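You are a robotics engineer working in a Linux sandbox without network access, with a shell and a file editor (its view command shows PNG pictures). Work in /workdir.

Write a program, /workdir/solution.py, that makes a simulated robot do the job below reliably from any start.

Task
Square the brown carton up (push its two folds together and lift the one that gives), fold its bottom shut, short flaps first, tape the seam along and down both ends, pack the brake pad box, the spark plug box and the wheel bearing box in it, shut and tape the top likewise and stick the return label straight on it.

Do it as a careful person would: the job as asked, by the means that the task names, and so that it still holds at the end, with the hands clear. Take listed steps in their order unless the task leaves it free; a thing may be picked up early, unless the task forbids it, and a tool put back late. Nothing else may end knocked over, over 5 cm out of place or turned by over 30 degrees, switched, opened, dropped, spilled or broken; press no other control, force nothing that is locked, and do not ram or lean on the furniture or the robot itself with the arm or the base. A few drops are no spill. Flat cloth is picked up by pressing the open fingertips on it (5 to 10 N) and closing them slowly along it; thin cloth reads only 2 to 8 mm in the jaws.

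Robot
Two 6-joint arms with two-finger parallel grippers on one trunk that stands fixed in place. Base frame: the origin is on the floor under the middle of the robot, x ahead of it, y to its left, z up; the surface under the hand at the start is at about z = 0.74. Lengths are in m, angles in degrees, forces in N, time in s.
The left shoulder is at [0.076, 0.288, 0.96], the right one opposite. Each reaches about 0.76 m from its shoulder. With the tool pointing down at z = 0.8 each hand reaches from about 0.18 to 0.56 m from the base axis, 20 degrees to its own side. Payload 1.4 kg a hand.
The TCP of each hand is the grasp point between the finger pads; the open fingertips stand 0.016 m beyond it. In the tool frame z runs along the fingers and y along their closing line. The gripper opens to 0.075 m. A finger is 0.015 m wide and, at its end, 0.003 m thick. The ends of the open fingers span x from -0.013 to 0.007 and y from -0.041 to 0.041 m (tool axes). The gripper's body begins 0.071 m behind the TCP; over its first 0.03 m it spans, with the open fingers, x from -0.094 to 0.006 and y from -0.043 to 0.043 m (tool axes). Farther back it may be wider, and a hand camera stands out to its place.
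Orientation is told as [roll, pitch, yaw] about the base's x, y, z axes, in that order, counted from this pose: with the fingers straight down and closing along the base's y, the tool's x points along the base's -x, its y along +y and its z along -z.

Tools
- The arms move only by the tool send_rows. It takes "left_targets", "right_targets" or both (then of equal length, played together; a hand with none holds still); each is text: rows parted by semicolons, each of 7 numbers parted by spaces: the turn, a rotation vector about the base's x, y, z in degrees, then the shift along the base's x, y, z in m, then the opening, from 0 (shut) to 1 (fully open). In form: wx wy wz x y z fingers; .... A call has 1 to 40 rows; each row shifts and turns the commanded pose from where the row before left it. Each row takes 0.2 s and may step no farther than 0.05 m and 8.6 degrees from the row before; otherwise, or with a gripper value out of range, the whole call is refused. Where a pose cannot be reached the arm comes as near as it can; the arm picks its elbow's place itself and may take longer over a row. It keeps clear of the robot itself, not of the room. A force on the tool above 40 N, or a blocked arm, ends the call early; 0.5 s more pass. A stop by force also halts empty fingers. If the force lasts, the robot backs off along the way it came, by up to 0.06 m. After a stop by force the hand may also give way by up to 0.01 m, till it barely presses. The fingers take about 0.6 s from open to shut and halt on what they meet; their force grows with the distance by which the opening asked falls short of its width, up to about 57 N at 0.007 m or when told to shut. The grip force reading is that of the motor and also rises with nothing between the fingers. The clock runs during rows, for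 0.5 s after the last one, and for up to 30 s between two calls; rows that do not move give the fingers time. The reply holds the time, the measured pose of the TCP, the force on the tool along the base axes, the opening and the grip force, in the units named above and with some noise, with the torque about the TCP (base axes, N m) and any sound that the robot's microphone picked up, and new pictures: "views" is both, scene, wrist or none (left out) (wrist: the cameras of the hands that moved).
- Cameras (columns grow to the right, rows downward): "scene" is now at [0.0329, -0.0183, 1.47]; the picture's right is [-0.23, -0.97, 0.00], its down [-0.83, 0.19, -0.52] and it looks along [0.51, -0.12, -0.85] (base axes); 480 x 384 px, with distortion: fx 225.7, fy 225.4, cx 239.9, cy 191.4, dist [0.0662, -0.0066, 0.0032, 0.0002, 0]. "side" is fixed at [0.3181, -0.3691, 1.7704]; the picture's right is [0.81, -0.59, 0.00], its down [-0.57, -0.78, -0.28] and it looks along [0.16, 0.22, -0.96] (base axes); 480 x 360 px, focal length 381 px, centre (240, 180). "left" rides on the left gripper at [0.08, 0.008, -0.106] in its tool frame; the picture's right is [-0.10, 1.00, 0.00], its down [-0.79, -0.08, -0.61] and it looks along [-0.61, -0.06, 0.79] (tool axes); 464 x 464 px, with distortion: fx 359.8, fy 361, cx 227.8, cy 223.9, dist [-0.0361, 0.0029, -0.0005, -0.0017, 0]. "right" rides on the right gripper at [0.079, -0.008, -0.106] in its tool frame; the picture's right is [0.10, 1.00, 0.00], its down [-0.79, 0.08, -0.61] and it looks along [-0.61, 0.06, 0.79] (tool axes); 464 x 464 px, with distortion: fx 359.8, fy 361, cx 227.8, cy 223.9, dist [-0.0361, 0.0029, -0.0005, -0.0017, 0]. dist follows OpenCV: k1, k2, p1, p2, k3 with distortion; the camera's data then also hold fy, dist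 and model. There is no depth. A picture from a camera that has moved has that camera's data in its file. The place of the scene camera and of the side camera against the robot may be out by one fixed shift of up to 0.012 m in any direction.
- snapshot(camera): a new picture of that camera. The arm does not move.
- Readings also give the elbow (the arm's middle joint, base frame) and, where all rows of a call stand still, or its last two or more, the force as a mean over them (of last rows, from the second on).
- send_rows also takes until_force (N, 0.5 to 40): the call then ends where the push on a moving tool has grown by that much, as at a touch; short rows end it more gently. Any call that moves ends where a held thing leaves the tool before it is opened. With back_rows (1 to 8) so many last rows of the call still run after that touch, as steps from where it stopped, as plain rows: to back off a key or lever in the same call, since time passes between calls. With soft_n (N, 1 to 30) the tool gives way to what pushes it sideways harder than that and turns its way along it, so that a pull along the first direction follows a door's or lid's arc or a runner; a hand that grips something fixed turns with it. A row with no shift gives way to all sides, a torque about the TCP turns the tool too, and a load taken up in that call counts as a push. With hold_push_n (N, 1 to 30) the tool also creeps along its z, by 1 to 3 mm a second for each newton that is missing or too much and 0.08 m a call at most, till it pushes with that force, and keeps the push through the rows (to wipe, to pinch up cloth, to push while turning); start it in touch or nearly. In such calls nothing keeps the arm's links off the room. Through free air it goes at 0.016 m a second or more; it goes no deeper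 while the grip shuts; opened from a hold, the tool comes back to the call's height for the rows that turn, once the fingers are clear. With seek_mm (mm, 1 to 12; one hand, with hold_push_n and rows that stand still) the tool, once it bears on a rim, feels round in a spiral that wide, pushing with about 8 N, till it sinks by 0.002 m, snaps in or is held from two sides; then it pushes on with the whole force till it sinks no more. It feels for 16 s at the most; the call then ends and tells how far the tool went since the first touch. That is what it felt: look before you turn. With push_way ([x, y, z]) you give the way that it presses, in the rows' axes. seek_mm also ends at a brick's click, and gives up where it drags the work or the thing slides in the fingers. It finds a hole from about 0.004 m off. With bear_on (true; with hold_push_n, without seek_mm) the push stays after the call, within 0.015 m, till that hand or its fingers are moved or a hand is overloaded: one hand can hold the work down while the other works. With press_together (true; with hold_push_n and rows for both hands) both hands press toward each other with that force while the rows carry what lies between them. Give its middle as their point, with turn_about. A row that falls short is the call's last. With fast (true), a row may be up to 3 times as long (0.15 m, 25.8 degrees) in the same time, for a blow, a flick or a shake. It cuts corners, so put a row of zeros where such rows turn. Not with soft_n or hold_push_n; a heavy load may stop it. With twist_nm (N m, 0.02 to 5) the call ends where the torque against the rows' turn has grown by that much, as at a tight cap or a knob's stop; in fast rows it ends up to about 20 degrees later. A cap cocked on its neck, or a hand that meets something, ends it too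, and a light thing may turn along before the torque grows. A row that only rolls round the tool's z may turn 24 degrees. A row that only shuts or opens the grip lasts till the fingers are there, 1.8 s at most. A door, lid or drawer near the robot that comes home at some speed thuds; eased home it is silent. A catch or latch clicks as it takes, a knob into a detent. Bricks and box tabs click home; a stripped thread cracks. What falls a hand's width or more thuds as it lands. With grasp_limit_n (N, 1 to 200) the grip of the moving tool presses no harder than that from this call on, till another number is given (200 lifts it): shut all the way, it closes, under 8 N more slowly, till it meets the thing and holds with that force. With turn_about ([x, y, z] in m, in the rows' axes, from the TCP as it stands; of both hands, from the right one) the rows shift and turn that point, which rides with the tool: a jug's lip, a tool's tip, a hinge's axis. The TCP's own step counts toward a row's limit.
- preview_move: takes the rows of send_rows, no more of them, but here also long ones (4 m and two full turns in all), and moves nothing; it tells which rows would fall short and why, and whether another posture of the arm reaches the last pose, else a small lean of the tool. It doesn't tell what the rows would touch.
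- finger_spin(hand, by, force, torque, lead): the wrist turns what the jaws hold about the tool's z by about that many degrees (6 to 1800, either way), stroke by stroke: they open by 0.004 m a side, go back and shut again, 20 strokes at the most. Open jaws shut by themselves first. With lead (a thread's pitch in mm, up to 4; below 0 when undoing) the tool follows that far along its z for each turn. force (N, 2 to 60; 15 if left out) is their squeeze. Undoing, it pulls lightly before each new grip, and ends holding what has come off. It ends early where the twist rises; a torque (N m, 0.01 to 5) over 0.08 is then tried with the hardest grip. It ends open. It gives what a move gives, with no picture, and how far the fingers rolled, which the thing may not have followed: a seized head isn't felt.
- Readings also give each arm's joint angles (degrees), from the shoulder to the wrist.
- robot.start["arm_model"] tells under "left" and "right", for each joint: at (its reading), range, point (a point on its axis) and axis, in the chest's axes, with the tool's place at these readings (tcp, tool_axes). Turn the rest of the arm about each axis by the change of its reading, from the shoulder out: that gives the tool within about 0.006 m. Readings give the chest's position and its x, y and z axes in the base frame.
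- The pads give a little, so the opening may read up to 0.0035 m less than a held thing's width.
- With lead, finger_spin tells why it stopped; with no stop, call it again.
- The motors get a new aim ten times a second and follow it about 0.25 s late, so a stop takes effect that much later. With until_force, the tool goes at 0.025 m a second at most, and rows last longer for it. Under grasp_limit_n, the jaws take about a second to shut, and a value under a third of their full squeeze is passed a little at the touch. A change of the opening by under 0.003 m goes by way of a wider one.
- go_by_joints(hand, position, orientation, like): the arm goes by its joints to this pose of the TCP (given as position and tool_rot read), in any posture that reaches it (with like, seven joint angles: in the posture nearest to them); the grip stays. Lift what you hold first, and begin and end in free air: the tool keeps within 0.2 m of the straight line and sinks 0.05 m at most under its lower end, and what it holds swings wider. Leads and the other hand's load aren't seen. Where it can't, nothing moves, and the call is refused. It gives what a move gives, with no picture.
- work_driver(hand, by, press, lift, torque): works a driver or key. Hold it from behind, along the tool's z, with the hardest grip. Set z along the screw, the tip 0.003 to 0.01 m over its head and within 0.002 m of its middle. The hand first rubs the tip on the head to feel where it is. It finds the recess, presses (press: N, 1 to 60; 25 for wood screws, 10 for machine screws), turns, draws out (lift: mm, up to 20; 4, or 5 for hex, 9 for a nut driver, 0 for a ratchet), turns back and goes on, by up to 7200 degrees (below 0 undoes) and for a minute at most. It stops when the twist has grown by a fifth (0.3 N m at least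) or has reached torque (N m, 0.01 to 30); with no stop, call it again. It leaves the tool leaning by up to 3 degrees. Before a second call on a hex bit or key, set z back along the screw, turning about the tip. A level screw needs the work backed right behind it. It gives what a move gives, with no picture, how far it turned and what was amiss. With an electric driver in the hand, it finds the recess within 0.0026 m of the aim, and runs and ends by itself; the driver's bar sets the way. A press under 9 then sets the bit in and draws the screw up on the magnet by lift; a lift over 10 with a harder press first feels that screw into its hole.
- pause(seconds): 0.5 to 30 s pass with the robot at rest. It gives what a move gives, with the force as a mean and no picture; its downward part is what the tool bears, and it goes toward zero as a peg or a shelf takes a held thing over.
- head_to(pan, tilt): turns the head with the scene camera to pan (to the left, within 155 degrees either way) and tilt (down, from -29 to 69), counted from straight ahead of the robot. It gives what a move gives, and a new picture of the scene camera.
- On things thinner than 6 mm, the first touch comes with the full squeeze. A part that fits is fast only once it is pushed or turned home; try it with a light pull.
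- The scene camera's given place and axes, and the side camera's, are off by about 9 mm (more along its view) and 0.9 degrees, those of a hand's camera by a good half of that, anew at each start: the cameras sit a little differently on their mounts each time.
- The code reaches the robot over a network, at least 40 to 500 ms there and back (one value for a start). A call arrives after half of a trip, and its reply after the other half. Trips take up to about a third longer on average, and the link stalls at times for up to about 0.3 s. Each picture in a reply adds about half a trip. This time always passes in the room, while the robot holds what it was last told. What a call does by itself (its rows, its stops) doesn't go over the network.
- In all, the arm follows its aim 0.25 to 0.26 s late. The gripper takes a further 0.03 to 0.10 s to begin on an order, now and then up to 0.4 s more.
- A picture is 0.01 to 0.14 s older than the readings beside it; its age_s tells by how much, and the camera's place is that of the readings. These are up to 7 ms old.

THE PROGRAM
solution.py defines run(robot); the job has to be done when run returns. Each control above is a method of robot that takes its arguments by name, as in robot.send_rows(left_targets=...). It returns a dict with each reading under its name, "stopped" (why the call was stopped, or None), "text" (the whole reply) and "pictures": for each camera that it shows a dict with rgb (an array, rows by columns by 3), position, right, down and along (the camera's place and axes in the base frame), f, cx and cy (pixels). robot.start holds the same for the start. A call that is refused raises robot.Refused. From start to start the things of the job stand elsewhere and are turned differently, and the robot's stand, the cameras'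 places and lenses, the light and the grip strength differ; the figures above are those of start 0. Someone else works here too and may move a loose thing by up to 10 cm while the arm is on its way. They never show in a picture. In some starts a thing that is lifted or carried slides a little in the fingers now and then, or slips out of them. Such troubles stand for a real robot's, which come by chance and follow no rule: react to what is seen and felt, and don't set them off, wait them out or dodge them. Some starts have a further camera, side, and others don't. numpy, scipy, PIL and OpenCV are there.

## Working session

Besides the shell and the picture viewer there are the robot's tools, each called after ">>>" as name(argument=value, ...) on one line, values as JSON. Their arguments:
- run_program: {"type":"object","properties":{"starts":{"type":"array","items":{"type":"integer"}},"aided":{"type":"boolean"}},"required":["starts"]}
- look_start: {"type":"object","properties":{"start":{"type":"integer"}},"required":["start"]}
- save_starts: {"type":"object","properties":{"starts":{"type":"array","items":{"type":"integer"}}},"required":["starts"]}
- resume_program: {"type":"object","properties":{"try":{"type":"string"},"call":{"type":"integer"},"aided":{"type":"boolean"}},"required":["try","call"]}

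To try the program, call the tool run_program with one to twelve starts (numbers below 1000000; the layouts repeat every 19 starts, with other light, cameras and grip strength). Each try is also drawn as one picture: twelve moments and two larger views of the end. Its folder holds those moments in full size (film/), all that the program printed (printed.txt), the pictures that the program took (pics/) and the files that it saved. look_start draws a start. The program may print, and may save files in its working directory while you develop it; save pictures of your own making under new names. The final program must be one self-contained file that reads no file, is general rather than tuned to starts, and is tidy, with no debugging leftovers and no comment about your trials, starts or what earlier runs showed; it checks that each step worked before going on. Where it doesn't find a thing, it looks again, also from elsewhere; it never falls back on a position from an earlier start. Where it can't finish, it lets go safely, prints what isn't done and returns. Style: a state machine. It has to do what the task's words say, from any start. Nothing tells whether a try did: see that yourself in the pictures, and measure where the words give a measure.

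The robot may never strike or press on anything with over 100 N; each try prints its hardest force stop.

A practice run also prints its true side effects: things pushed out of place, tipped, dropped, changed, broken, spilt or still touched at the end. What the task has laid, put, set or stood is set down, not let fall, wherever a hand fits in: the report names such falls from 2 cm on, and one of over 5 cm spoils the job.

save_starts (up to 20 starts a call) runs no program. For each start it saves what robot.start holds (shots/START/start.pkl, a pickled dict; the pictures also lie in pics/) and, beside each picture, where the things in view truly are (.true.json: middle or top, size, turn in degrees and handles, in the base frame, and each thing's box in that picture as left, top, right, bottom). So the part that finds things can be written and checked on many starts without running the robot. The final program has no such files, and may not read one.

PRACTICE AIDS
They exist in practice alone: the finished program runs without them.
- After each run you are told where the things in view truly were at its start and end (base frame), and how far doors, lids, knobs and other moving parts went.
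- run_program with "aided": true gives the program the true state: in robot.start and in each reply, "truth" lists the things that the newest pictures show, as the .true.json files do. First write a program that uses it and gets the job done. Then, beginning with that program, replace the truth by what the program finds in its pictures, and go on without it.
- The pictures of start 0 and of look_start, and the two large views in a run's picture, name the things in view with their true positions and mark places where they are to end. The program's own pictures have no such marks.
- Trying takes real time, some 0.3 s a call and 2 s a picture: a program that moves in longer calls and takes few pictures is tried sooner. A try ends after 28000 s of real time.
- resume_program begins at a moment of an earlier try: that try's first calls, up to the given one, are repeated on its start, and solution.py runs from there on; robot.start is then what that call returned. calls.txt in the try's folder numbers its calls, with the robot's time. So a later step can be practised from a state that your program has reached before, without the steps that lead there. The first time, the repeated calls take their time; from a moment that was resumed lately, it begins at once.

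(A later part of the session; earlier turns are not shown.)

```bash
cd /workdir && ls && wc src/*.py && cat dev/j.sh && cat dev/jhook.py
```

```text
dev
pics
runs
shots
solution.py
src
start0
v
   216   1335   9438 src/a_geo.py
   245   1532  12815 src/b_body.py
   200   1466  10048 src/c_model.py
   355   2385  20503 src/d_eyes.py
   207   1513  11764 src/d_view.py
   728   5179  44398 src/e_job.py
  1951  13410 108966 total
#!/bin/bash
# j.sh TRY CALL [STOP states] | j.sh - START [STOP]; PY="python appended", job state = last mark <= CALL
cd /workdir; t=$1; c=$2; echo "STOP='''$3'''.split()" > /tmp/st.py
if [ $t = - ]; then a=$c; else python3 dev/st.py $t $c >> /tmp/st.py; a="$t $c"
python3 -c "
import pickle,glob;print('JOB=%r'%[m for m in pickle.load(open(glob.glob('runs/${t}*/marks.pkl')[0],'rb')) if m['n']<=$c][-1])" >> /tmp/st.py; fi
echo "STEP=[]; CAMS='side'; $PY" > /tmp/e.py
cat src/a_geo.py src/b_body.py src/c_model.py src/d_view.py src/d_eyes.py src/e_job.py dev/hook.py /tmp/st.py dev/jhook.py /tmp/e.py dev/xroute.py dev/xstep.py $EXTRA > solution.py
python3 -m pyflakes solution.py 2>/dev/null | grep -i undefined
python3 -c "compile(open('solution.py').read(),'s','exec')"
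import base64, traceback
DRY='dry' in sys.argv[0]
def freeze(o):
    if isinstance(o,Carton): return ('$C',o.centre.tolist(),o.axes.tolist(),[float(v) for v in o.flaps],o.legs)
    if isinstance(o,np.ndarray): return ('$A',o.tolist())
    if hasattr(o,'_fields'): return ('$N',type(o).__name__,[freeze(v) for v in o])
    if isinstance(o,dict): return {k:freeze(v) for k,v in o.items()}
    if isinstance(o,(list,tuple)): return type(o)(freeze(v) for v in o)
    return o.item() if isinstance(o,np.generic) else o
def thaw(o):
    if isinstance(o,tuple) and o and isinstance(o[0],str) and o[0][:1]=='$':
        return Carton(np.array(o[1]),np.array(o[2]),o[3],o[4]) if o[0]=='$C' else np.array(o[1]) if o[0]=='$A' else globals()[o[1]](*thaw(o[2]))
    if isinstance(o,dict): return {k:thaw(v) for k,v in o.items()}
    if isinstance(o,(list,tuple)): return type(o)(thaw(v) for v in o)
    return o
def run(robot):
    b=Dev(robot,globals().get('STATE')); job=Job(b,Eyes(b)); state='survey'; marks=[]; b.job=job
    if 'JOB' in globals():
        state=JOB['state']; job.__dict__.update(thaw(JOB['job'])); b.load={h:v.reshape(-1,4) for h,v in thaw(JOB['load']).items()}; job.eyes.gaze=GAZE; job.eyes.mounts=thaw(JOB['mounts']); job.eyes.table=np.float32(JOB['table']); [b.arms[h].calibrate(np.array(JOB['errors'][h])) for h in HANDS]; b.random=np.random.default_rng(JOB['n'])
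    try:
        for _ in range(40):
            marks.append(dict(n=b.n,state=state,job=freeze({k:v for k,v in job.__dict__.items() if k not in('body','eyes')}),load=freeze(b.load),mounts=freeze(job.eyes.mounts),table=None if job.eyes.table is None else job.eyes.table.tolist(),errors={h:b.arms[h].errors.tolist() for h in HANDS}))
            print('##',b.n,state)
            if state in STOP or not hasattr(job,state) or sum(m['state']==state for m in marks[-7:])>5: break
            state=getattr(job,state)()
    except Trouble as e: print('TROUBLE',b.n,e,[v for k,v in b.last.items() if 'reach' in k],[f.lineno for f in traceback.extract_tb(e.__traceback__)][1:])
    finally: b.flush(); pickle.dump(marks,open('marks.pkl','wb'))
if DRY: Body.lags=lambda *a: False

NAMES={'stand':('leaflet',90),'feeder':('label feeder',90),'spark':('spark plug box',180),'brake':('brake pad box',180),'bearing':('wheel bearing box',90)}
def versus(job):
    T={**{t['name']:t for t in job.body.robot.start.get('truth') or []},**job.body.truth()}; out=[]
    L=[(n,b.centre,heading(b.axes[:,0]),*NAMES[n]) for n,b in job.things.items()]
    if job.gun: L.append(('gun',job.gun[0]+job.gun[1]@GUN_MIDDLE,heading(job.gun[1][:,0]),'red tape gun',360))
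    if job.blank: L.append(('blank',job.blank.fold-0.12*job.blank.axes[:,0],heading(-job.blank.axes[:,0]),'brown carton',360))
    print('   vs',*['%s %s %.0f'%(n,((c-T[tn]['centre'])[:2]*1000).round().astype(int),wrap(hd-T[tn]['yaw'],per)) for n,c,hd,tn,per in L if tn in T],sep='|')
_sa=Job.see_all
def see_all(s,v): _sa(s,v); s.eyes.mounts['scene'].any() and versus(s)
Job.see_all=see_all
```

```bash
cd /workdir && cat src/e_job.py
```

```text
# ---------------------------------------------------------------- the job

PARKED = {h: (vec(0.17, 0.55 * SIDE[h], 1.02), tool(0, -15, 60 * SIDE[h])) for h in HANDS}
SHORT_FLAP_PLACE, LONG_FLAP_PLACE, TAPING_PLACE = (-0.13, 84), (-0.18, 64), (-0.205, 126)
TURNING_PLACE, PACKING_PLACE = (-0.15, 90), (-0.09, 92)
LABEL_LANE = -0.042
BERTHS = {'spark': (-0.04, 0, -22), 'brake': (0.026, 0, 14), 'bearing': (0.015, 0.034, 8)}


class Job:
    """The state machine. Each state is a method that returns the name of the next one."""

    def __init__(self, body, eyes):
        self.body, self.eyes = body, eyes
        self.things, self.gun, self.gun_home, self.work_x = {}, None, None, None
        self.blank, self.carton, self.face = None, None, 'bottom'
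        self.grasp, self.gun_place, self.held, self.flip = None, None, None, 1

    # ------------------------------------------------------------ helpers

    def obstacles(self, without=()):
        """Blocks for all but the carton."""
        blocks = [block for name, block in self.things.items() if name not in without]
        return blocks + (gun_blocks(self.gun) if self.gun and 'gun' not in without else [])

    def everything(self):
        own = self.carton.blocks(hollow=True) if self.carton else [blank_block(self.blank)] if self.blank else []
        return self.obstacles() + own

    def room_at(self, spots, spheres):
        """For each spot, the least gap between the things on the table and these spheres when shifted there."""
        return np.min([distance_to(spots[:, None] + spheres[:, :3], block) - spheres[:, 3] for block in self.obstacles()], axis=(0, 2))

    def park(self):
        self.body.bring(PARKED, self.everything())

    def see_all(self, view):
        eyes = self.eyes
        eyes.find_table(view)
        self.things = {'stand': eyes.stand(view), 'feeder': eyes.feeder(view), **{name: eyes.box(view, name) for name in BOXES}}
        self.gun, self.blank = eyes.gun(view), eyes.flat_blank(view)

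    def overview(self):
        """A picture of the table without the arms, after which the loose things are known in their present places."""
        self.park()
        view = self.eyes.look()
        for name, block in self.things.items():
            if name != 'stand' and self.eyes.has_left(view, [block._replace(half=0.9 * block.half)]):
                self.things[name] = self.eyes.feeder(view) if name == 'feeder' else self.eyes.box(view, name)
        if self.gun and self.eyes.has_left(view, disc(*self.gun, 0.05, 0.02, 8) + [gun_handle(self.gun)]):
            self.gun = self.eyes.gun(view)
        view.screens += self.obstacles()
        return view

    def see_blank(self):
        self.blank = self.eyes.blank(self.overview(), self.blank)
        return self.blank

    def see_carton(self):
        carton, share = self.eyes.carton(self.overview(), self.carton)
        if share < 0.7:
            raise Unseen('the carton is not seen as it should be')
        self.carton = carton
        return carton

    def approach(self, poses):
        """Bring the hands up to the carton, and make sure that it has stayed in its place meanwhile."""
        self.body.bring(poses, self.everything())
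        if self.eyes.has_left(self.eyes.look(), [self.carton.trunk()] if self.carton else blank_plates(self.blank)):
            raise Trouble('the carton has been moved')

    def look_at(self, h, target, way, distance):
        """A view of a point by a hand's camera, as nearly along a way as the arm allows."""
        p, R, sight = self.eyes.aims(h, target[None], distance, self.everything())
        for k in np.argsort(-sight @ unit(way))[:4]:
            with suppress(NoWay):
                self.body.bring({h: (p[k], R[k], 1.0)}, self.everything())
                return self.eyes.look(h)
        raise NoWay('the %s camera cannot be brought there' % h)

    def place(self, where):
        """The carton as near to a working place as the things on the table let it be."""
        y, toward = where
        spots = np.array([vec(self.work_x + dx, y + dy, TABLE + 0.01) for dx in np.arange(-0.02, 0.04, 0.01) for dy in np.arange(-0.15, 0.04, 0.01)])
        half = vec(LENGTH / 2 + 0.01, WIDTH / 2 + (0.03 if toward < 100 else 0), 0)
        room = self.room_at(spots, np.c_[outline(Block(0 * Z, yawed(toward), half)), np.zeros(80)])
        spot = spots[np.argmax(np.minimum(room, 0.025) - 0.1 * np.linalg.norm(spots[:, :2] - (self.work_x, y), axis=1))]
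        return self.carton.settled(*spot[:2], yawed(toward))

    def is_at(self, where, reach, degrees):
        goal = self.place(where)
        return (np.linalg.norm((goal.centre - self.carton.centre)[:2]) < reach
                and abs(wrap(heading(self.carton.axes[:, 0]) - where[1])) < degrees)

    def best_axes(self, h, options, tips, blocks, opening=0):
        """The first of these tool axes that leaves about the most room with the fingertips at each of the tips."""
        R = np.repeat(options[:, None], len(tips), 1)
        worth = self.body.worth(h, behind(np.array(tips), R), R, [blocks] * len(tips), opening)
        return options[np.argmax(worth > worth.max() - 0.1)]

    def clasp(self, h, way, spot, openings):
        """The best way for a hand to bear on its end wall all along a way: its worth, tool axes in the carton's, and opening.

        Two fingertips across the wall keep the carton from turning and shearing; shut fingers reach farther round.
        """
        tips, found = np.array([pose.at(*spot + SIDE[h] * (LENGTH / 2 + 0.008) * X) for pose in way]), []
        for opening in openings:
            options, liking = [], []
            for slant in np.radians((25, 33, 41, 50) if opening else (36, 45, 55, 62, 68)):
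                for around in np.radians(np.arange(0, 360, 10)):
                    lean = vec(0, math.cos(around), math.sin(around))
                    z = -SIDE[h] * X * math.cos(slant) - lean * math.sin(slant)
                    for flat in (np.cross(X, lean), np.cross(lean, X)):
                        options.append(np.column_stack([np.cross(flat, z), flat, z] if opening else [flat, np.cross(z, flat), z]))
                        liking.append(0.3 + 0.3 * abs(lean[2]) if opening else 0)
            R = np.array([[pose.axes @ option for pose in way] for option in options])
            worth = self.body.worth(h, behind(tips, R), R, [self.obstacles() + pose.blocks() for pose in way], opening, margin=0.01)
            worth = np.minimum(worth, 0.8) + liking
            found.append((worth.max(), options[np.argmax(worth)], opening))
        return max(found, key=lambda option: option[0])

    def carry(self, goal, squeeze=9.0):
        """Clasp the carton by its end walls and set it down at goal.

        To tip it, the hands clasp it near the side that has to come up, so that its weight swings it round.
        """
        body, start, plans = self.body, self.carton, []
        tipping = abs(goal.axes[2] @ start.axes[2]) < 0.5
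        spot = 0.058 * goal.axes[2] + 0.012 * Z if tipping else 0 * Z
        for short in (0, 12, 24) if tipping else (0,):
            way = start.way_to(goal.moved(goal.centre, goal.axes @ turn(-short * X)), 6, 0.002)
            found = {h: self.clasp(h, way, spot, (0,) if tipping else (0.65, 0)) for h in HANDS}
            plans.append((min(option[0] for option in found.values()) - short / 60, way, found))
            if plans[-1][0] > 0.7:
                break
        worth, way, found = max(plans, key=lambda plan: plan[0])
        print('   clasp', round(worth, 2), [(found[h][1][:, 2].round(2), found[h][2]) for h in HANDS], turn_of(way[-1].axes @ goal.axes.T).round())  # DEV
        if worth < -0.5:
            raise NoWay('the hands have no room to clasp the carton')

        def holding(pose, force=0.0, gap=0.0, weight=0.0, axes=None):
            return {h: (*body.bearing(h, pose.at(*spot + SIDE[h] * (LENGTH / 2 + 0.005 + gap) * X), (pose.axes if axes is None else axes) @ found[h][1],
                                      weight * Z - SIDE[h] * force * pose.axes[:, 0]), found[h][2]) for h in HANDS}

        self.approach(holding(start, gap=0.03))
        body.track([holding(start, gap=0.02), holding(start, gap=0.012)], step=0.015)
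        body.follow(holding(start, squeeze), step=0.012, swing=3, rest=1)
        self.carton, down, last = goal, goal.moved(goal.centre - 0.005 * Z, goal.axes), way[-1].axes
        body.follow(side_by_side([holding(pose, squeeze, weight=1.0) for pose in way[1:-1]]), step=0.02, swing=5)
        body.follow(holding(down, squeeze, axes=last), step=0.008, swing=3)
        body.follow(side_by_side([holding(down, axes=last), holding(down, gap=0.03, axes=last)]), step=0.012, swing=3)

    def carry_by_flap(self, goal):
        """Take the empty carton to goal by a long flap, for a clasp would crush it while both ends are open.

        In a tipping, its low edge trails on the table and the flap bends, so that the hand need not turn as far.
        """
        body, tipping = self.body, self.carton.axes[2, 2] < 0.5
        edge, back = vec(*goal.at(0, WIDTH / 2, 0)[:2], TABLE), turn(-11 * tipping * goal.axes[:, 0])
        way = self.carton.way_to(goal.moved(edge + back @ (goal.centre - edge), back @ goal.axes), 6, 0.003)[1:-1]

        def pinching(pose, grip, share, depth=0.035, bent=True):
            h, i, slant, station, bend = grip
            radial, normal = pose.flap_axes(i, (bend + 7) * share - bend if tipping else 0)
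            z = -SIDE[h] * pose.axes[:, 0] * math.sin(math.radians(slant)) - radial * math.cos(math.radians(slant))
            y = normal * SIDE[h] * (1 if i == 3 else -1)
            R = np.column_stack([np.cross(y, z), y, z])
            reach = (FLAP - depth) * (radial if bent else pose.axes[:, 2])
            return behind(pose.hinge(i)[0] + SIDE[h] * station * pose.axes[:, 0] + reach, R), R

        plans = []
        for h in HANDS:
            grips = [(h, i, slant, station, bend) for bend in ((18, 28) if tipping else (0,)) for station in (0.02, 0.05)
                     for i in ((3,) if tipping else (2, 3)) for slant in (30, 40, 20, 50, 0)]
            paths = [[pinching(pose, grip, k / 5) for k, pose in enumerate(way)] for grip in grips]
            p, R = (np.array([[pose[k] for pose in path] for path in paths]) for k in (0, 1))
            worth = body.worth(h, p, R, [self.obstacles() + pose.blocks(without=(2, 3)) for pose in way], 0.5, margin=0.01)
            best = np.argmax(worth > worth.max() - 0.15)
            plans.append((worth[best] - grips[best][4] / 100, grips[best], paths[best]))
        worth, grip, path = max(plans, key=lambda plan: plan[0])
        print('   pinch', grip, round(worth, 2))  # DEV
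        if worth < -0.3:
            raise NoWay('the hands have no room at the long flaps')
        h = grip[0]
        self.approach({h: (*pinching(way[0], grip, 0, -0.025, False), 0.9)})
        body.track([{h: pinching(way[0], grip, 0, depth, False)} for depth in (-0.01, 0.015, 0.035)], step=0.02)
        body.grip(h, 0, grasp_limit_n=30)
        if body.width(h) < 0.0008:
            raise Trouble('the hand missed the flap')
        self.carton = goal
        body.follow({h: path[1:]}, step=0.02, swing=5)
        body.track([{h: (path[-1][0] - 0.006 * Z, path[-1][1])}] * 2, step=0.008)
        body.grip(h, 0.9, grasp_limit_n=200)
        R = path[-1][1]
        body.follow({h: [(behind(goal.hinge(grip[1])[0] + (FLAP - depth) * Z + SIDE[h] * grip[3] * goal.axes[:, 0], R), R) for depth in (0.025, -0.03)]}, step=0.012)

    def shift_carton(self, where, state):
        if self.face == 'bottom' and max(self.carton.flaps[:2]) < 80:
            self.carry_by_flap(self.place(where))
        else:
            self.carry(self.place(where))
        self.see_carton()
        return state

    # ------------------------------------------------------------ states: squaring

    def survey(self):
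        """Look at the table, then show the flat carton to the hands' cameras so that the arms and all cameras agree."""
        body, eyes = self.body, self.eyes
        self.park()
        self.see_all(eyes.look())
        views = []
        for h in HANDS:
            for pose in eyes.calibration_poses(h, self.blank, self.everything()):
                body.bring({h: pose}, self.everything())
                views.append(eyes.look(h, self.obstacles()))
            self.park()
        scene = eyes.look()
        if np.linalg.norm(eyes.flat_blank(scene).fold - self.blank.fold) > 0.006:
            raise Trouble('the flat carton was moved')
        eyes.calibrate(views, scene, self.blank)
        self.see_all(eyes.look())
        edge = eyes.table[:, 0, 0][np.abs(eyes.table[:, 0, 1]) < 0.7].min()
        self.work_x = float(np.clip(edge + 0.12, 0.39, 0.43))
        while self.work_x > edge + 0.1 and distance_to(vec(self.work_x + 0.13, -0.25, 0.78), self.things['stand']) < 0.04:
            self.work_x -= 0.01
        return 'clear'

    def clear(self):
        """Set the boxes that lie in the way of the work farther to the left."""
        area = Block(vec(self.work_x, -0.3, TABLE), np.eye(3), vec(0.19, 0.35, 0.1))
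        names = [name for name in BOXES if distance_to(outline(self.things[name]), area).min() < 0]
        if not names:
            return 'straighten'
        lean = max((20, 12, 28, 35), key=lambda lean: min(self.reach_for(names[0], lean)[0], 0.7))
        self.set_aside(names[0], *self.pick_box(names[0], lean))
        self.overview()
        return 'clear'

    def straighten(self):
        """Drag the flat carton under two fingertips until its folds lie left and right, with room for the hands."""
        body, blank = self.body, self.blank
        middle, error = blank_block(blank).centre, wrap(90 - heading(blank.axes[:, 0]))
        spots = np.array([vec(self.work_x + x, y, middle[2]) for x in np.arange(-0.03, 0.07, 0.01) for y in np.arange(-0.38, -0.13, 0.01)])

        def rating(spots, swing):
            axes, last = yawed(swing) @ blank.axes, abs(error - swing) < 10
            spheres = [np.c_[outline(Block(0 * Z, axes, blank_block(blank).half)), np.zeros(80)]]
            for h in HANDS if last else ():
                R, cover = axes @ yawed(-90) @ tool(-18 * SIDE[h], -10, 0), hand_spheres(0)
                spheres.append(np.c_[behind(0.215 * SIDE[h] * axes[:, 0], R) + cover[:, :3] @ R.T, cover[:, 3]])
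            return np.minimum(self.room_at(spots, np.vstack(spheres)), 0.02) - 0.12 * np.abs(spots - (self.work_x + 0.02, -0.2, middle[2])) @ (1, 0.4, 0)

        if blank.angle > 12 or abs(error) < 8 and rating(middle[None], 0)[0] > rating(spots, error).max() - 0.009:
            return 'square'
        swing = np.clip(error, -32, 32)
        stops = [middle] + [spots[np.argmax(rating(spots, k * swing))] for k in (0.5, 1)]

        def tip(h, k):
            centre = vec(*(np.interp(k, [0, 0.5, 1], [stop[i] for stop in stops]) for i in (0, 1)), TABLE + 0.01)
            return centre + yawed(swing * (k - 0.5)) @ (0.1 * SIDE[h] * Y)
< truncated lines 264-498 >
...ER - held[0] - held[1] @ ROLLER
                give = unit(force) * (miss @ unit(force)) if force.any() else 0
                error = arm.angles(*compose((gun[0] - give, gun[1]), self.grasp))[0] - arm.angles(*body.pose('right'))[0]
                lag[:] += 0.6 * error * min(1, 0.012 / np.linalg.norm(miss - give + 1e-9))

        def on_seam(height, force, opening=0.5, back=0.0):
            return (*body.bearing('left', carton.at(0.08 + back, 0, top + height), carton.end_on(0, 43), -force * Z), opening)

        self.approach({'right': self.gun_holding(gun_at(-0.175, -0.045, -20)), 'left': on_seam(0.08, 0, 1)})
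        body.follow({'left': [on_seam(0.045, 4, 1), on_seam(0.02, 9, 1), on_seam(0.005, 13, 0.8), on_seam(0, 15)]}, step=0.012)
        carton.flaps = [90] * 4
        self.check_grasp()
        roll(-0.17, -0.042, -20, times=4)
        for height in (-0.042, -0.042, -0.032, -0.022, -0.012):
            roll(-0.14, height, -20, 6 * along)
        roll(-0.14, -0.003, -15, 2 * along)
        for way in ((-0.14, 0.008, -10), (-0.137, 0.018, 0), (-0.127, 0.022, 8), (-0.112, 0.02, 15)):
            roll(*way)
        for station in np.arange(-0.105, -0.02, 0.018):
            roll(station, 0.012, 16, -7 * Z)
        body.follow({'left': on_seam(0.03, 0, back=0.04)}, step=0.02)
        top_way = [(-0.012, 0.012, 22), (0.01, 0.012, 28), (0.035, 0.012, 32), (0.06, 0.012, 36), (0.085, 0.012, 42), (0.105, 0.012, 48)]
        corner, options = carton.at(0.07, -0.068, top), leanings(range(29, 76, 9), range(-135, -40, 12), (0, 45, -45))
        worth = body.worth('left', behind(corner, options)[:, None], options[:, None], [self.obstacles() + [carton.trunk()]], 0, margin=0.01)
        options = options[worth > worth.max() - 0.3]
        commands = [body.bearing('left', corner, R, -14 * Z) for R in options]
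        q = body.arms['left'].angles(*(np.array([command[k] for command in commands]) for k in (0, 1)))[0]
        passing = [compose(gun_at(*way), self.grasp) for way in top_way[1::2] + [(0.14, 0.008, 60), (0.138, -0.052, 62)]]
        worth = np.min([body.gaps('left', q, [], 0, other)[0][:, 38:].min(1) for other in passing], axis=0)
        R = options[np.argmax(worth > min(worth.max() - 0.005, 0.055))]
        print('   corner', worth.max().round(2), Rotation.from_matrix(R @ DOWN).as_euler('ZYZ', degrees=True).round())  # DEV
        body.bring({'left': (behind(corner + 0.03 * Z, R), R, 0)}, self.everything())
        body.follow({'left': body.bearing('left', corner, R, -14 * Z)}, step=0.015)
        for way in top_way:
            roll(*way, -6 * Z)
        for way in ((0.118, 0.014, 52), (0.13, 0.016, 56), (0.14, 0.008, 60), (0.14, -0.006, 62)):
            roll(*way)
        for height in (-0.015, -0.027, -0.04, -0.052):
            roll(0.138, height, 62, -5 * along)
        for lean in (52, 42, 34):
            roll(0.138, -0.052, lean, -4 * along)
        for way in ((0.15, -0.052, 26), (0.165, -0.052, 16), (0.18, -0.052, 8), (0.2, -0.052, 8), (0.22, -0.04, 8)):
            roll(*way)
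        body.follow({'left': (behind(corner + 0.05 * Z, R), R)}, step=0.02)
        body.bring({'left': PARKED['left']}, self.everything())
        self.put_gun(self.gun_place)
        return 'check_tape'

    def check_tape(self):
        """The tape has to lie on both long flaps and on both end walls."""
        carton, top = self.see_carton(), HEIGHT / 2 + CARD
        shares = [self.eyes.taped(self.eyes.look(), carton, np.array([carton.at(x, y, top) for x in np.linspace(-0.1, 0.1, 15) for y in (-0.007, 0.007)]))]
        for h in HANDS:
            wall = np.array([carton.at(SIDE[h] * (LENGTH / 2 + CARD), y, top - z) for z in (0.012, 0.018, 0.024, 0.03) for y in (-0.008, 0, 0.008)])
            shares.append(self.eyes.taped(self.look_at(h, wall.mean(0), -SIDE[h] * carton.axes[:, 0] - 0.5 * Z, 0.22), carton, wall))
        print('   tape', np.round(shares, 2))  # DEV
        if min(shares) < 0.7:
            return 'take_gun'
        return 'turn_over' if self.face == 'bottom' else 'return_gun'

    def return_gun(self):
        gun, home = self.see_gun(), self.gun_home
        if np.linalg.norm(gun[0] + gun[1] @ GUN_MIDDLE - home[0] - home[1] @ GUN_MIDDLE) < 0.025 and np.linalg.norm(turn_of(gun[1] @ home[1].T)) < 15:
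            return 'take_label'
        self.move_gun(home)
        return 'return_gun'

    # ------------------------------------------------------------ states: turning over and packing

    def turn_over(self):
        """Tip the carton away from the robot twice, so that it stands on its taped bottom."""
        carton = self.carton
        if self.face == 'bottom':
            if not self.is_at(TURNING_PLACE, 0.04, 10):
                return self.shift_carton(TURNING_PLACE, 'turn_over')
            carton = self.carton = Carton(carton.centre, carton.axes @ turn(180 * X), legs=False)
            self.face = 'top'
        if carton.axes[2, 2] > 0.5:
            return 'pack'
        if carton.axes[2, 2] < -0.5:
            self.carry(carton.settled(self.work_x, TURNING_PLACE[0], yawed(TURNING_PLACE[1]) @ turn(-90 * X)))
        else:
            self.carry_by_flap(self.place(PACKING_PLACE))
        self.see_carton()
        return 'turn_over'

    def box_grasps(self, box, lean):
        """The tool's poses in the axes of a box, each with those axes turned so that the tool leans toward their -x."""
        R = leaning(180, lean)
        turns = (0, 180, 90, -90) if box.half[0] < 0.03 else (0, 180)
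        return (behind((0.008 - box.half[2]) * Z, R), R), [(box.centre, box.axes @ yawed(angle)) for angle in turns]

    def reach_for(self, name, lean):
        """The best of a box's grasps with that lean: its worth, the grasp and the box's pose."""
        grasp, poses = self.box_grasps(self.things[name], lean)
        p, R = (np.array([[compose((centre + height * Z, axes), grasp)[k] for height in (0, 0.07)] for centre, axes in poses]) for k in (0, 1))
        blocks = [block for block in self.everything() if block is not self.things[name]]
        worth = self.body.worth('left', p, R, [blocks] * 2, 1.0, margin=0.008)
        return worth.max(), grasp, poses[np.argmax(worth)]

    def pick_box(self, name, lean):
        """Take a box with the left hand, looking again from close by. Returns the grasp and where the box was."""
        body = self.body
        _, grasp, pose = self.reach_for(name, lean)
        p, R = compose(pose, grasp)
        body.bring({'left': (p + 0.07 * Z, R, 1)}, self.everything())
        box = self.eyes.box_close_by(self.eyes.look('left'), name, Block(*pose, BOXES[name]))
        p, R = compose(box, grasp)
        body.track([{'left': (p + height * Z, R)} for height in (0.055, 0.04, 0.018, 0.003, 0)], step=0.02)
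        body.grip('left', 0, grasp_limit_n=35, rest=1)
        if abs(body.width('left') - 2 * box.half[1]) > 0.008:
            raise Trouble('the hand missed the %s box' % name)
        del self.things[name]
        self.held = name, grasp
        body.hold('left', grasp, block_spheres(box.half))
        body.track([{'left': (p + height * Z, R)} for height in (0.02, 0.045)], step=0.015)
        return grasp, box

    def set_aside(self, name, grasp, box):
        """Set the held box down on a free spot to the left of the work."""
        spots = np.array([vec(x, y, box.centre[2]) for x in np.arange(0.24, 0.56, 0.025) for y in np.arange(0.12, 0.42, 0.025)])
        spots = spots[self.eyes.within_table(spots) > 0.06]
        places = [Block(spot, yawed(degrees) @ box.axes, box.half) for spot in spots for degrees in (0, 30, -30, 60, -60)]
        blocks = self.everything()
        room = np.min([distance_to(np.array([outline(place) for place in places]), block).min(1) for block in blocks], axis=0)
        p, R = (np.array([[compose(place, grasp)[k]] for place in places]) for k in (0, 1))
        worth = np.minimum(self.body.worth('left', p + 0.012 * Z, R, [blocks], 1.0, margin=0.008), room / 0.035)
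        k = np.argmax(np.minimum(worth, 0.8) - np.linalg.norm(p[:, 0] - box.centre, axis=1) - 0.1 * np.abs(R[:, 0] - box.axes @ grasp[1]).sum((1, 2)))
        self.lower_box([(p[k, 0] + height * Z, R[k, 0]) for height in (0.06, 0.035, 0.015, -0.002)], 2 * box.half[1])
        self.things[name] = places[k]

    def lower_box(self, way, width):
        """Lower the held box along a way, let go of it at the end, and draw the hand back the same way."""
        body = self.body
        body.travel('left', body.arms['left'].pushing(*way[0], [(way[0][0], 2 * Z)]), self.everything())
        body.track([{'left': pose} for pose in way[:1] + way[:-1] + [(way[-1][0] + 0.006 * Z, way[-1][1])]], step=0.02)
        body.follow({'left': way[-1]}, step=0.006, rest=1)
        body.grip('left', (width + 0.009) / 0.075)
        body.load['left'], self.held = np.zeros((0, 4)), None
        body.follow({'left': way[-2::-1]}, step=0.02)

    def pack(self):
        """Set the next box down toward the right end, where it leaves the left short flap room to swing in."""
        names = [name for name in BERTHS if name in self.things]
        if not names:
            return 'fold_short'
        if not self.is_at(PACKING_PLACE, 0.03, 15):
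            return self.shift_carton(PACKING_PLACE, 'pack')
        body, carton, name = self.body, self.carton, names[0]
        half, (lane, floor, tilt) = self.things[name].half, BERTHS[name]
        blocks, axes, plans = self.everything(), carton.axes @ turn(tilt * X), []
        opening = (2 * half[1] + 0.008) / 0.075
        for lean in (12, 20, 28, 35):
            reach, grasp, _ = self.reach_for(name, lean)
            berths = [compose((carton.at(station, lane, 0.008 - HEIGHT / 2 + floor + np.abs(axes[2]) @ half), axes), grasp) for station in (-0.025, -0.035, -0.045, -0.055)]
            worth = body.worth('left', *(np.array([[pose[k]] for pose in berths]) for k in (0, 1)), [blocks], opening, margin=0.008)
            plans.append((min(worth.max(), 0.7) + min(reach, 0.7) - abs(lean - 22) / 200, lean, berths[np.argmax(worth)], worth.max(), reach))
        _, lean, berth, *rest = max(plans, key=lambda plan: plan[0])
        print('   pack', name, lean, np.round(rest, 2))  # DEV
        self.pick_box(name, lean)
        self.lower_box(body.climb('left', berth, self.everything(), TABLE + 0.235, opening)[::-1], 2 * half[1])
        self.see_carton()
        return 'pack'

    # ------------------------------------------------------------ states: the label

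    def laying(self, station, height, lane, dip, flip):
        """The left hand's pose when it holds the label over the carton, the label pointing to the right end."""
        R = label_pinch(self.carton.axes @ yawed(180), dip, flip)
        return behind(self.carton.at(station, lane, HEIGHT / 2 + CARD + height), R), R

    def take_label(self):
        """Pinch the end of the label that juts out, and peel it off the feeder."""
        if not self.is_at(TAPING_PLACE, 0.05, 20):
            return self.shift_carton(TAPING_PLACE, 'take_label')
        body, feeder = self.body, self.things['feeder']
        label = self.eyes.label_close_by(self.look_at('left', label_on(feeder).centre, 0.4 * feeder.axes[:, 0] - Z, 0.22), feeder)

        def pinching(dip, flip, back=0.0, height=0.0):
            R = label_pinch(label.axes, dip, flip)
            return behind(label.centre + label.axes @ vec(0.017 - LABEL[0] - back, 0, height - 0.002), R), R

        def worth(dip, flip):
            way = [pinching(dip, flip, back) for back in (0, 0.05)] + [self.laying(station, 0.006, LABEL_LANE, 30, flip) for station in (0.04, 0.1)]
            return min(body.worth('left', *(np.array([[pose[k] for pose in way]]) for k in (0, 1)), [self.obstacles()] * 4, 0.35, margin=0.008)[0], 0.7)

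        dip, self.flip = max(((dip, flip) for dip in (30, 35, 40, 45) for flip in (1, -1)), key=lambda option: worth(*option))
        print('   label', dip, self.flip, worth(dip, self.flip), label.centre - label_on(feeder).centre)  # DEV
        body.bring({'left': (*pinching(dip, self.flip, 0.055), 0.35)}, self.everything())
        if self.eyes.has_left(self.eyes.look(), [feeder._replace(half=0.85 * FEEDER)]):
            raise Trouble('the label feeder has been moved')
        lag = body.track([{'left': pinching(dip, self.flip, back)} for back in (0.045, 0.04, 0.03, 0.015, 0, 0)], step=0.015)
        body.grip('left', 0, grasp_limit_n=200, rest=2)
        peeling = ((0.005, 0.005), (0.012, 0.015), (0.025, 0.03), (0.04, 0.05), (0.06, 0.08), (0.07, 0.11))
        body.track([{'left': pinching(dip, self.flip, *way)} for way in peeling], loads=lag, step=0.01)
        if body.width('left') < 0.00015:
            raise Trouble('the hand missed the label')
        body.load['left'] = np.array([(0, 0, 0.05, 0.04), (0, 0, 0.1, 0.04)])
        return 'stick_label'

    def stick_label(self):
        """Lay the label beside the seam from its free end on, press that end, let go of the other, and dab it all down."""
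        body, carton, top = self.body, self.carton, HEIGHT / 2 + CARD
        R = self.best_axes('right', leanings((30, 40, 20), heading(carton.axes[:, 0]) + vec(0, -20, -40, 20), (0, 90, -90)),
                           [carton.at(station, LABEL_LANE, top + 0.005) for station in (-0.045, 0.045)], self.obstacles(), 0.5)

        def laying(station, height):
            return {'left': self.laying(station, height, LABEL_LANE, 30, self.flip)}

        def dabbing(station, height, force=0.0):
            return (*body.bearing('right', carton.at(station, LABEL_LANE, top + height), R, -force * Z), 0.5)

        self.approach({**laying(0.012, 0.12), 'right': dabbing(-0.11, 0.08)})
        body.load['left'] = np.zeros((0, 4))
        lowering = ((0.012, 0.1), (0.012, 0.085), (0.012, 0.07), (0.015, 0.06), (0.024, 0.045), (0.031, 0.03), (0.036, 0.015), (0.038, 0.006))
        lag = body.track([laying(*way) for way in lowering], step=0.01)
        for station in (-0.045, -0.02):
            body.follow({'right': [dabbing(station, 0.025), dabbing(station, 0, 8)]}, step=0.01, rest=1)
        body.grip('left', 0.15, rest=1)
        body.track([laying(*way) for way in ((0.05, 0.008), (0.065, 0.01), (0.08, 0.015), (0.11, 0.03), (0.14, 0.06))], loads=lag, step=0.01)
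        body.bring({'left': PARKED['left']}, self.everything())
        for last, station in ((-0.02, 0.005), (0.005, 0.028), (0.028, 0.047)):
            body.follow({'right': [dabbing(last, 0.02), dabbing(station, 0.02), dabbing(station, 0, 8)]}, step=0.01, rest=1)
        body.follow({'right': dabbing(0.047, 0.05)}, step=0.02)
        return 'check_label'

    def check_label(self):
        carton = self.see_carton()
        label = self.eyes.label_on_carton(self.eyes.look(), carton, LABEL_LANE)
        print('The label lies %.0f degrees off the seam.' % wrap(heading(label.axes[:, 0]) - heading(carton.axes[:, 0]), 180))
        return 'done'
```

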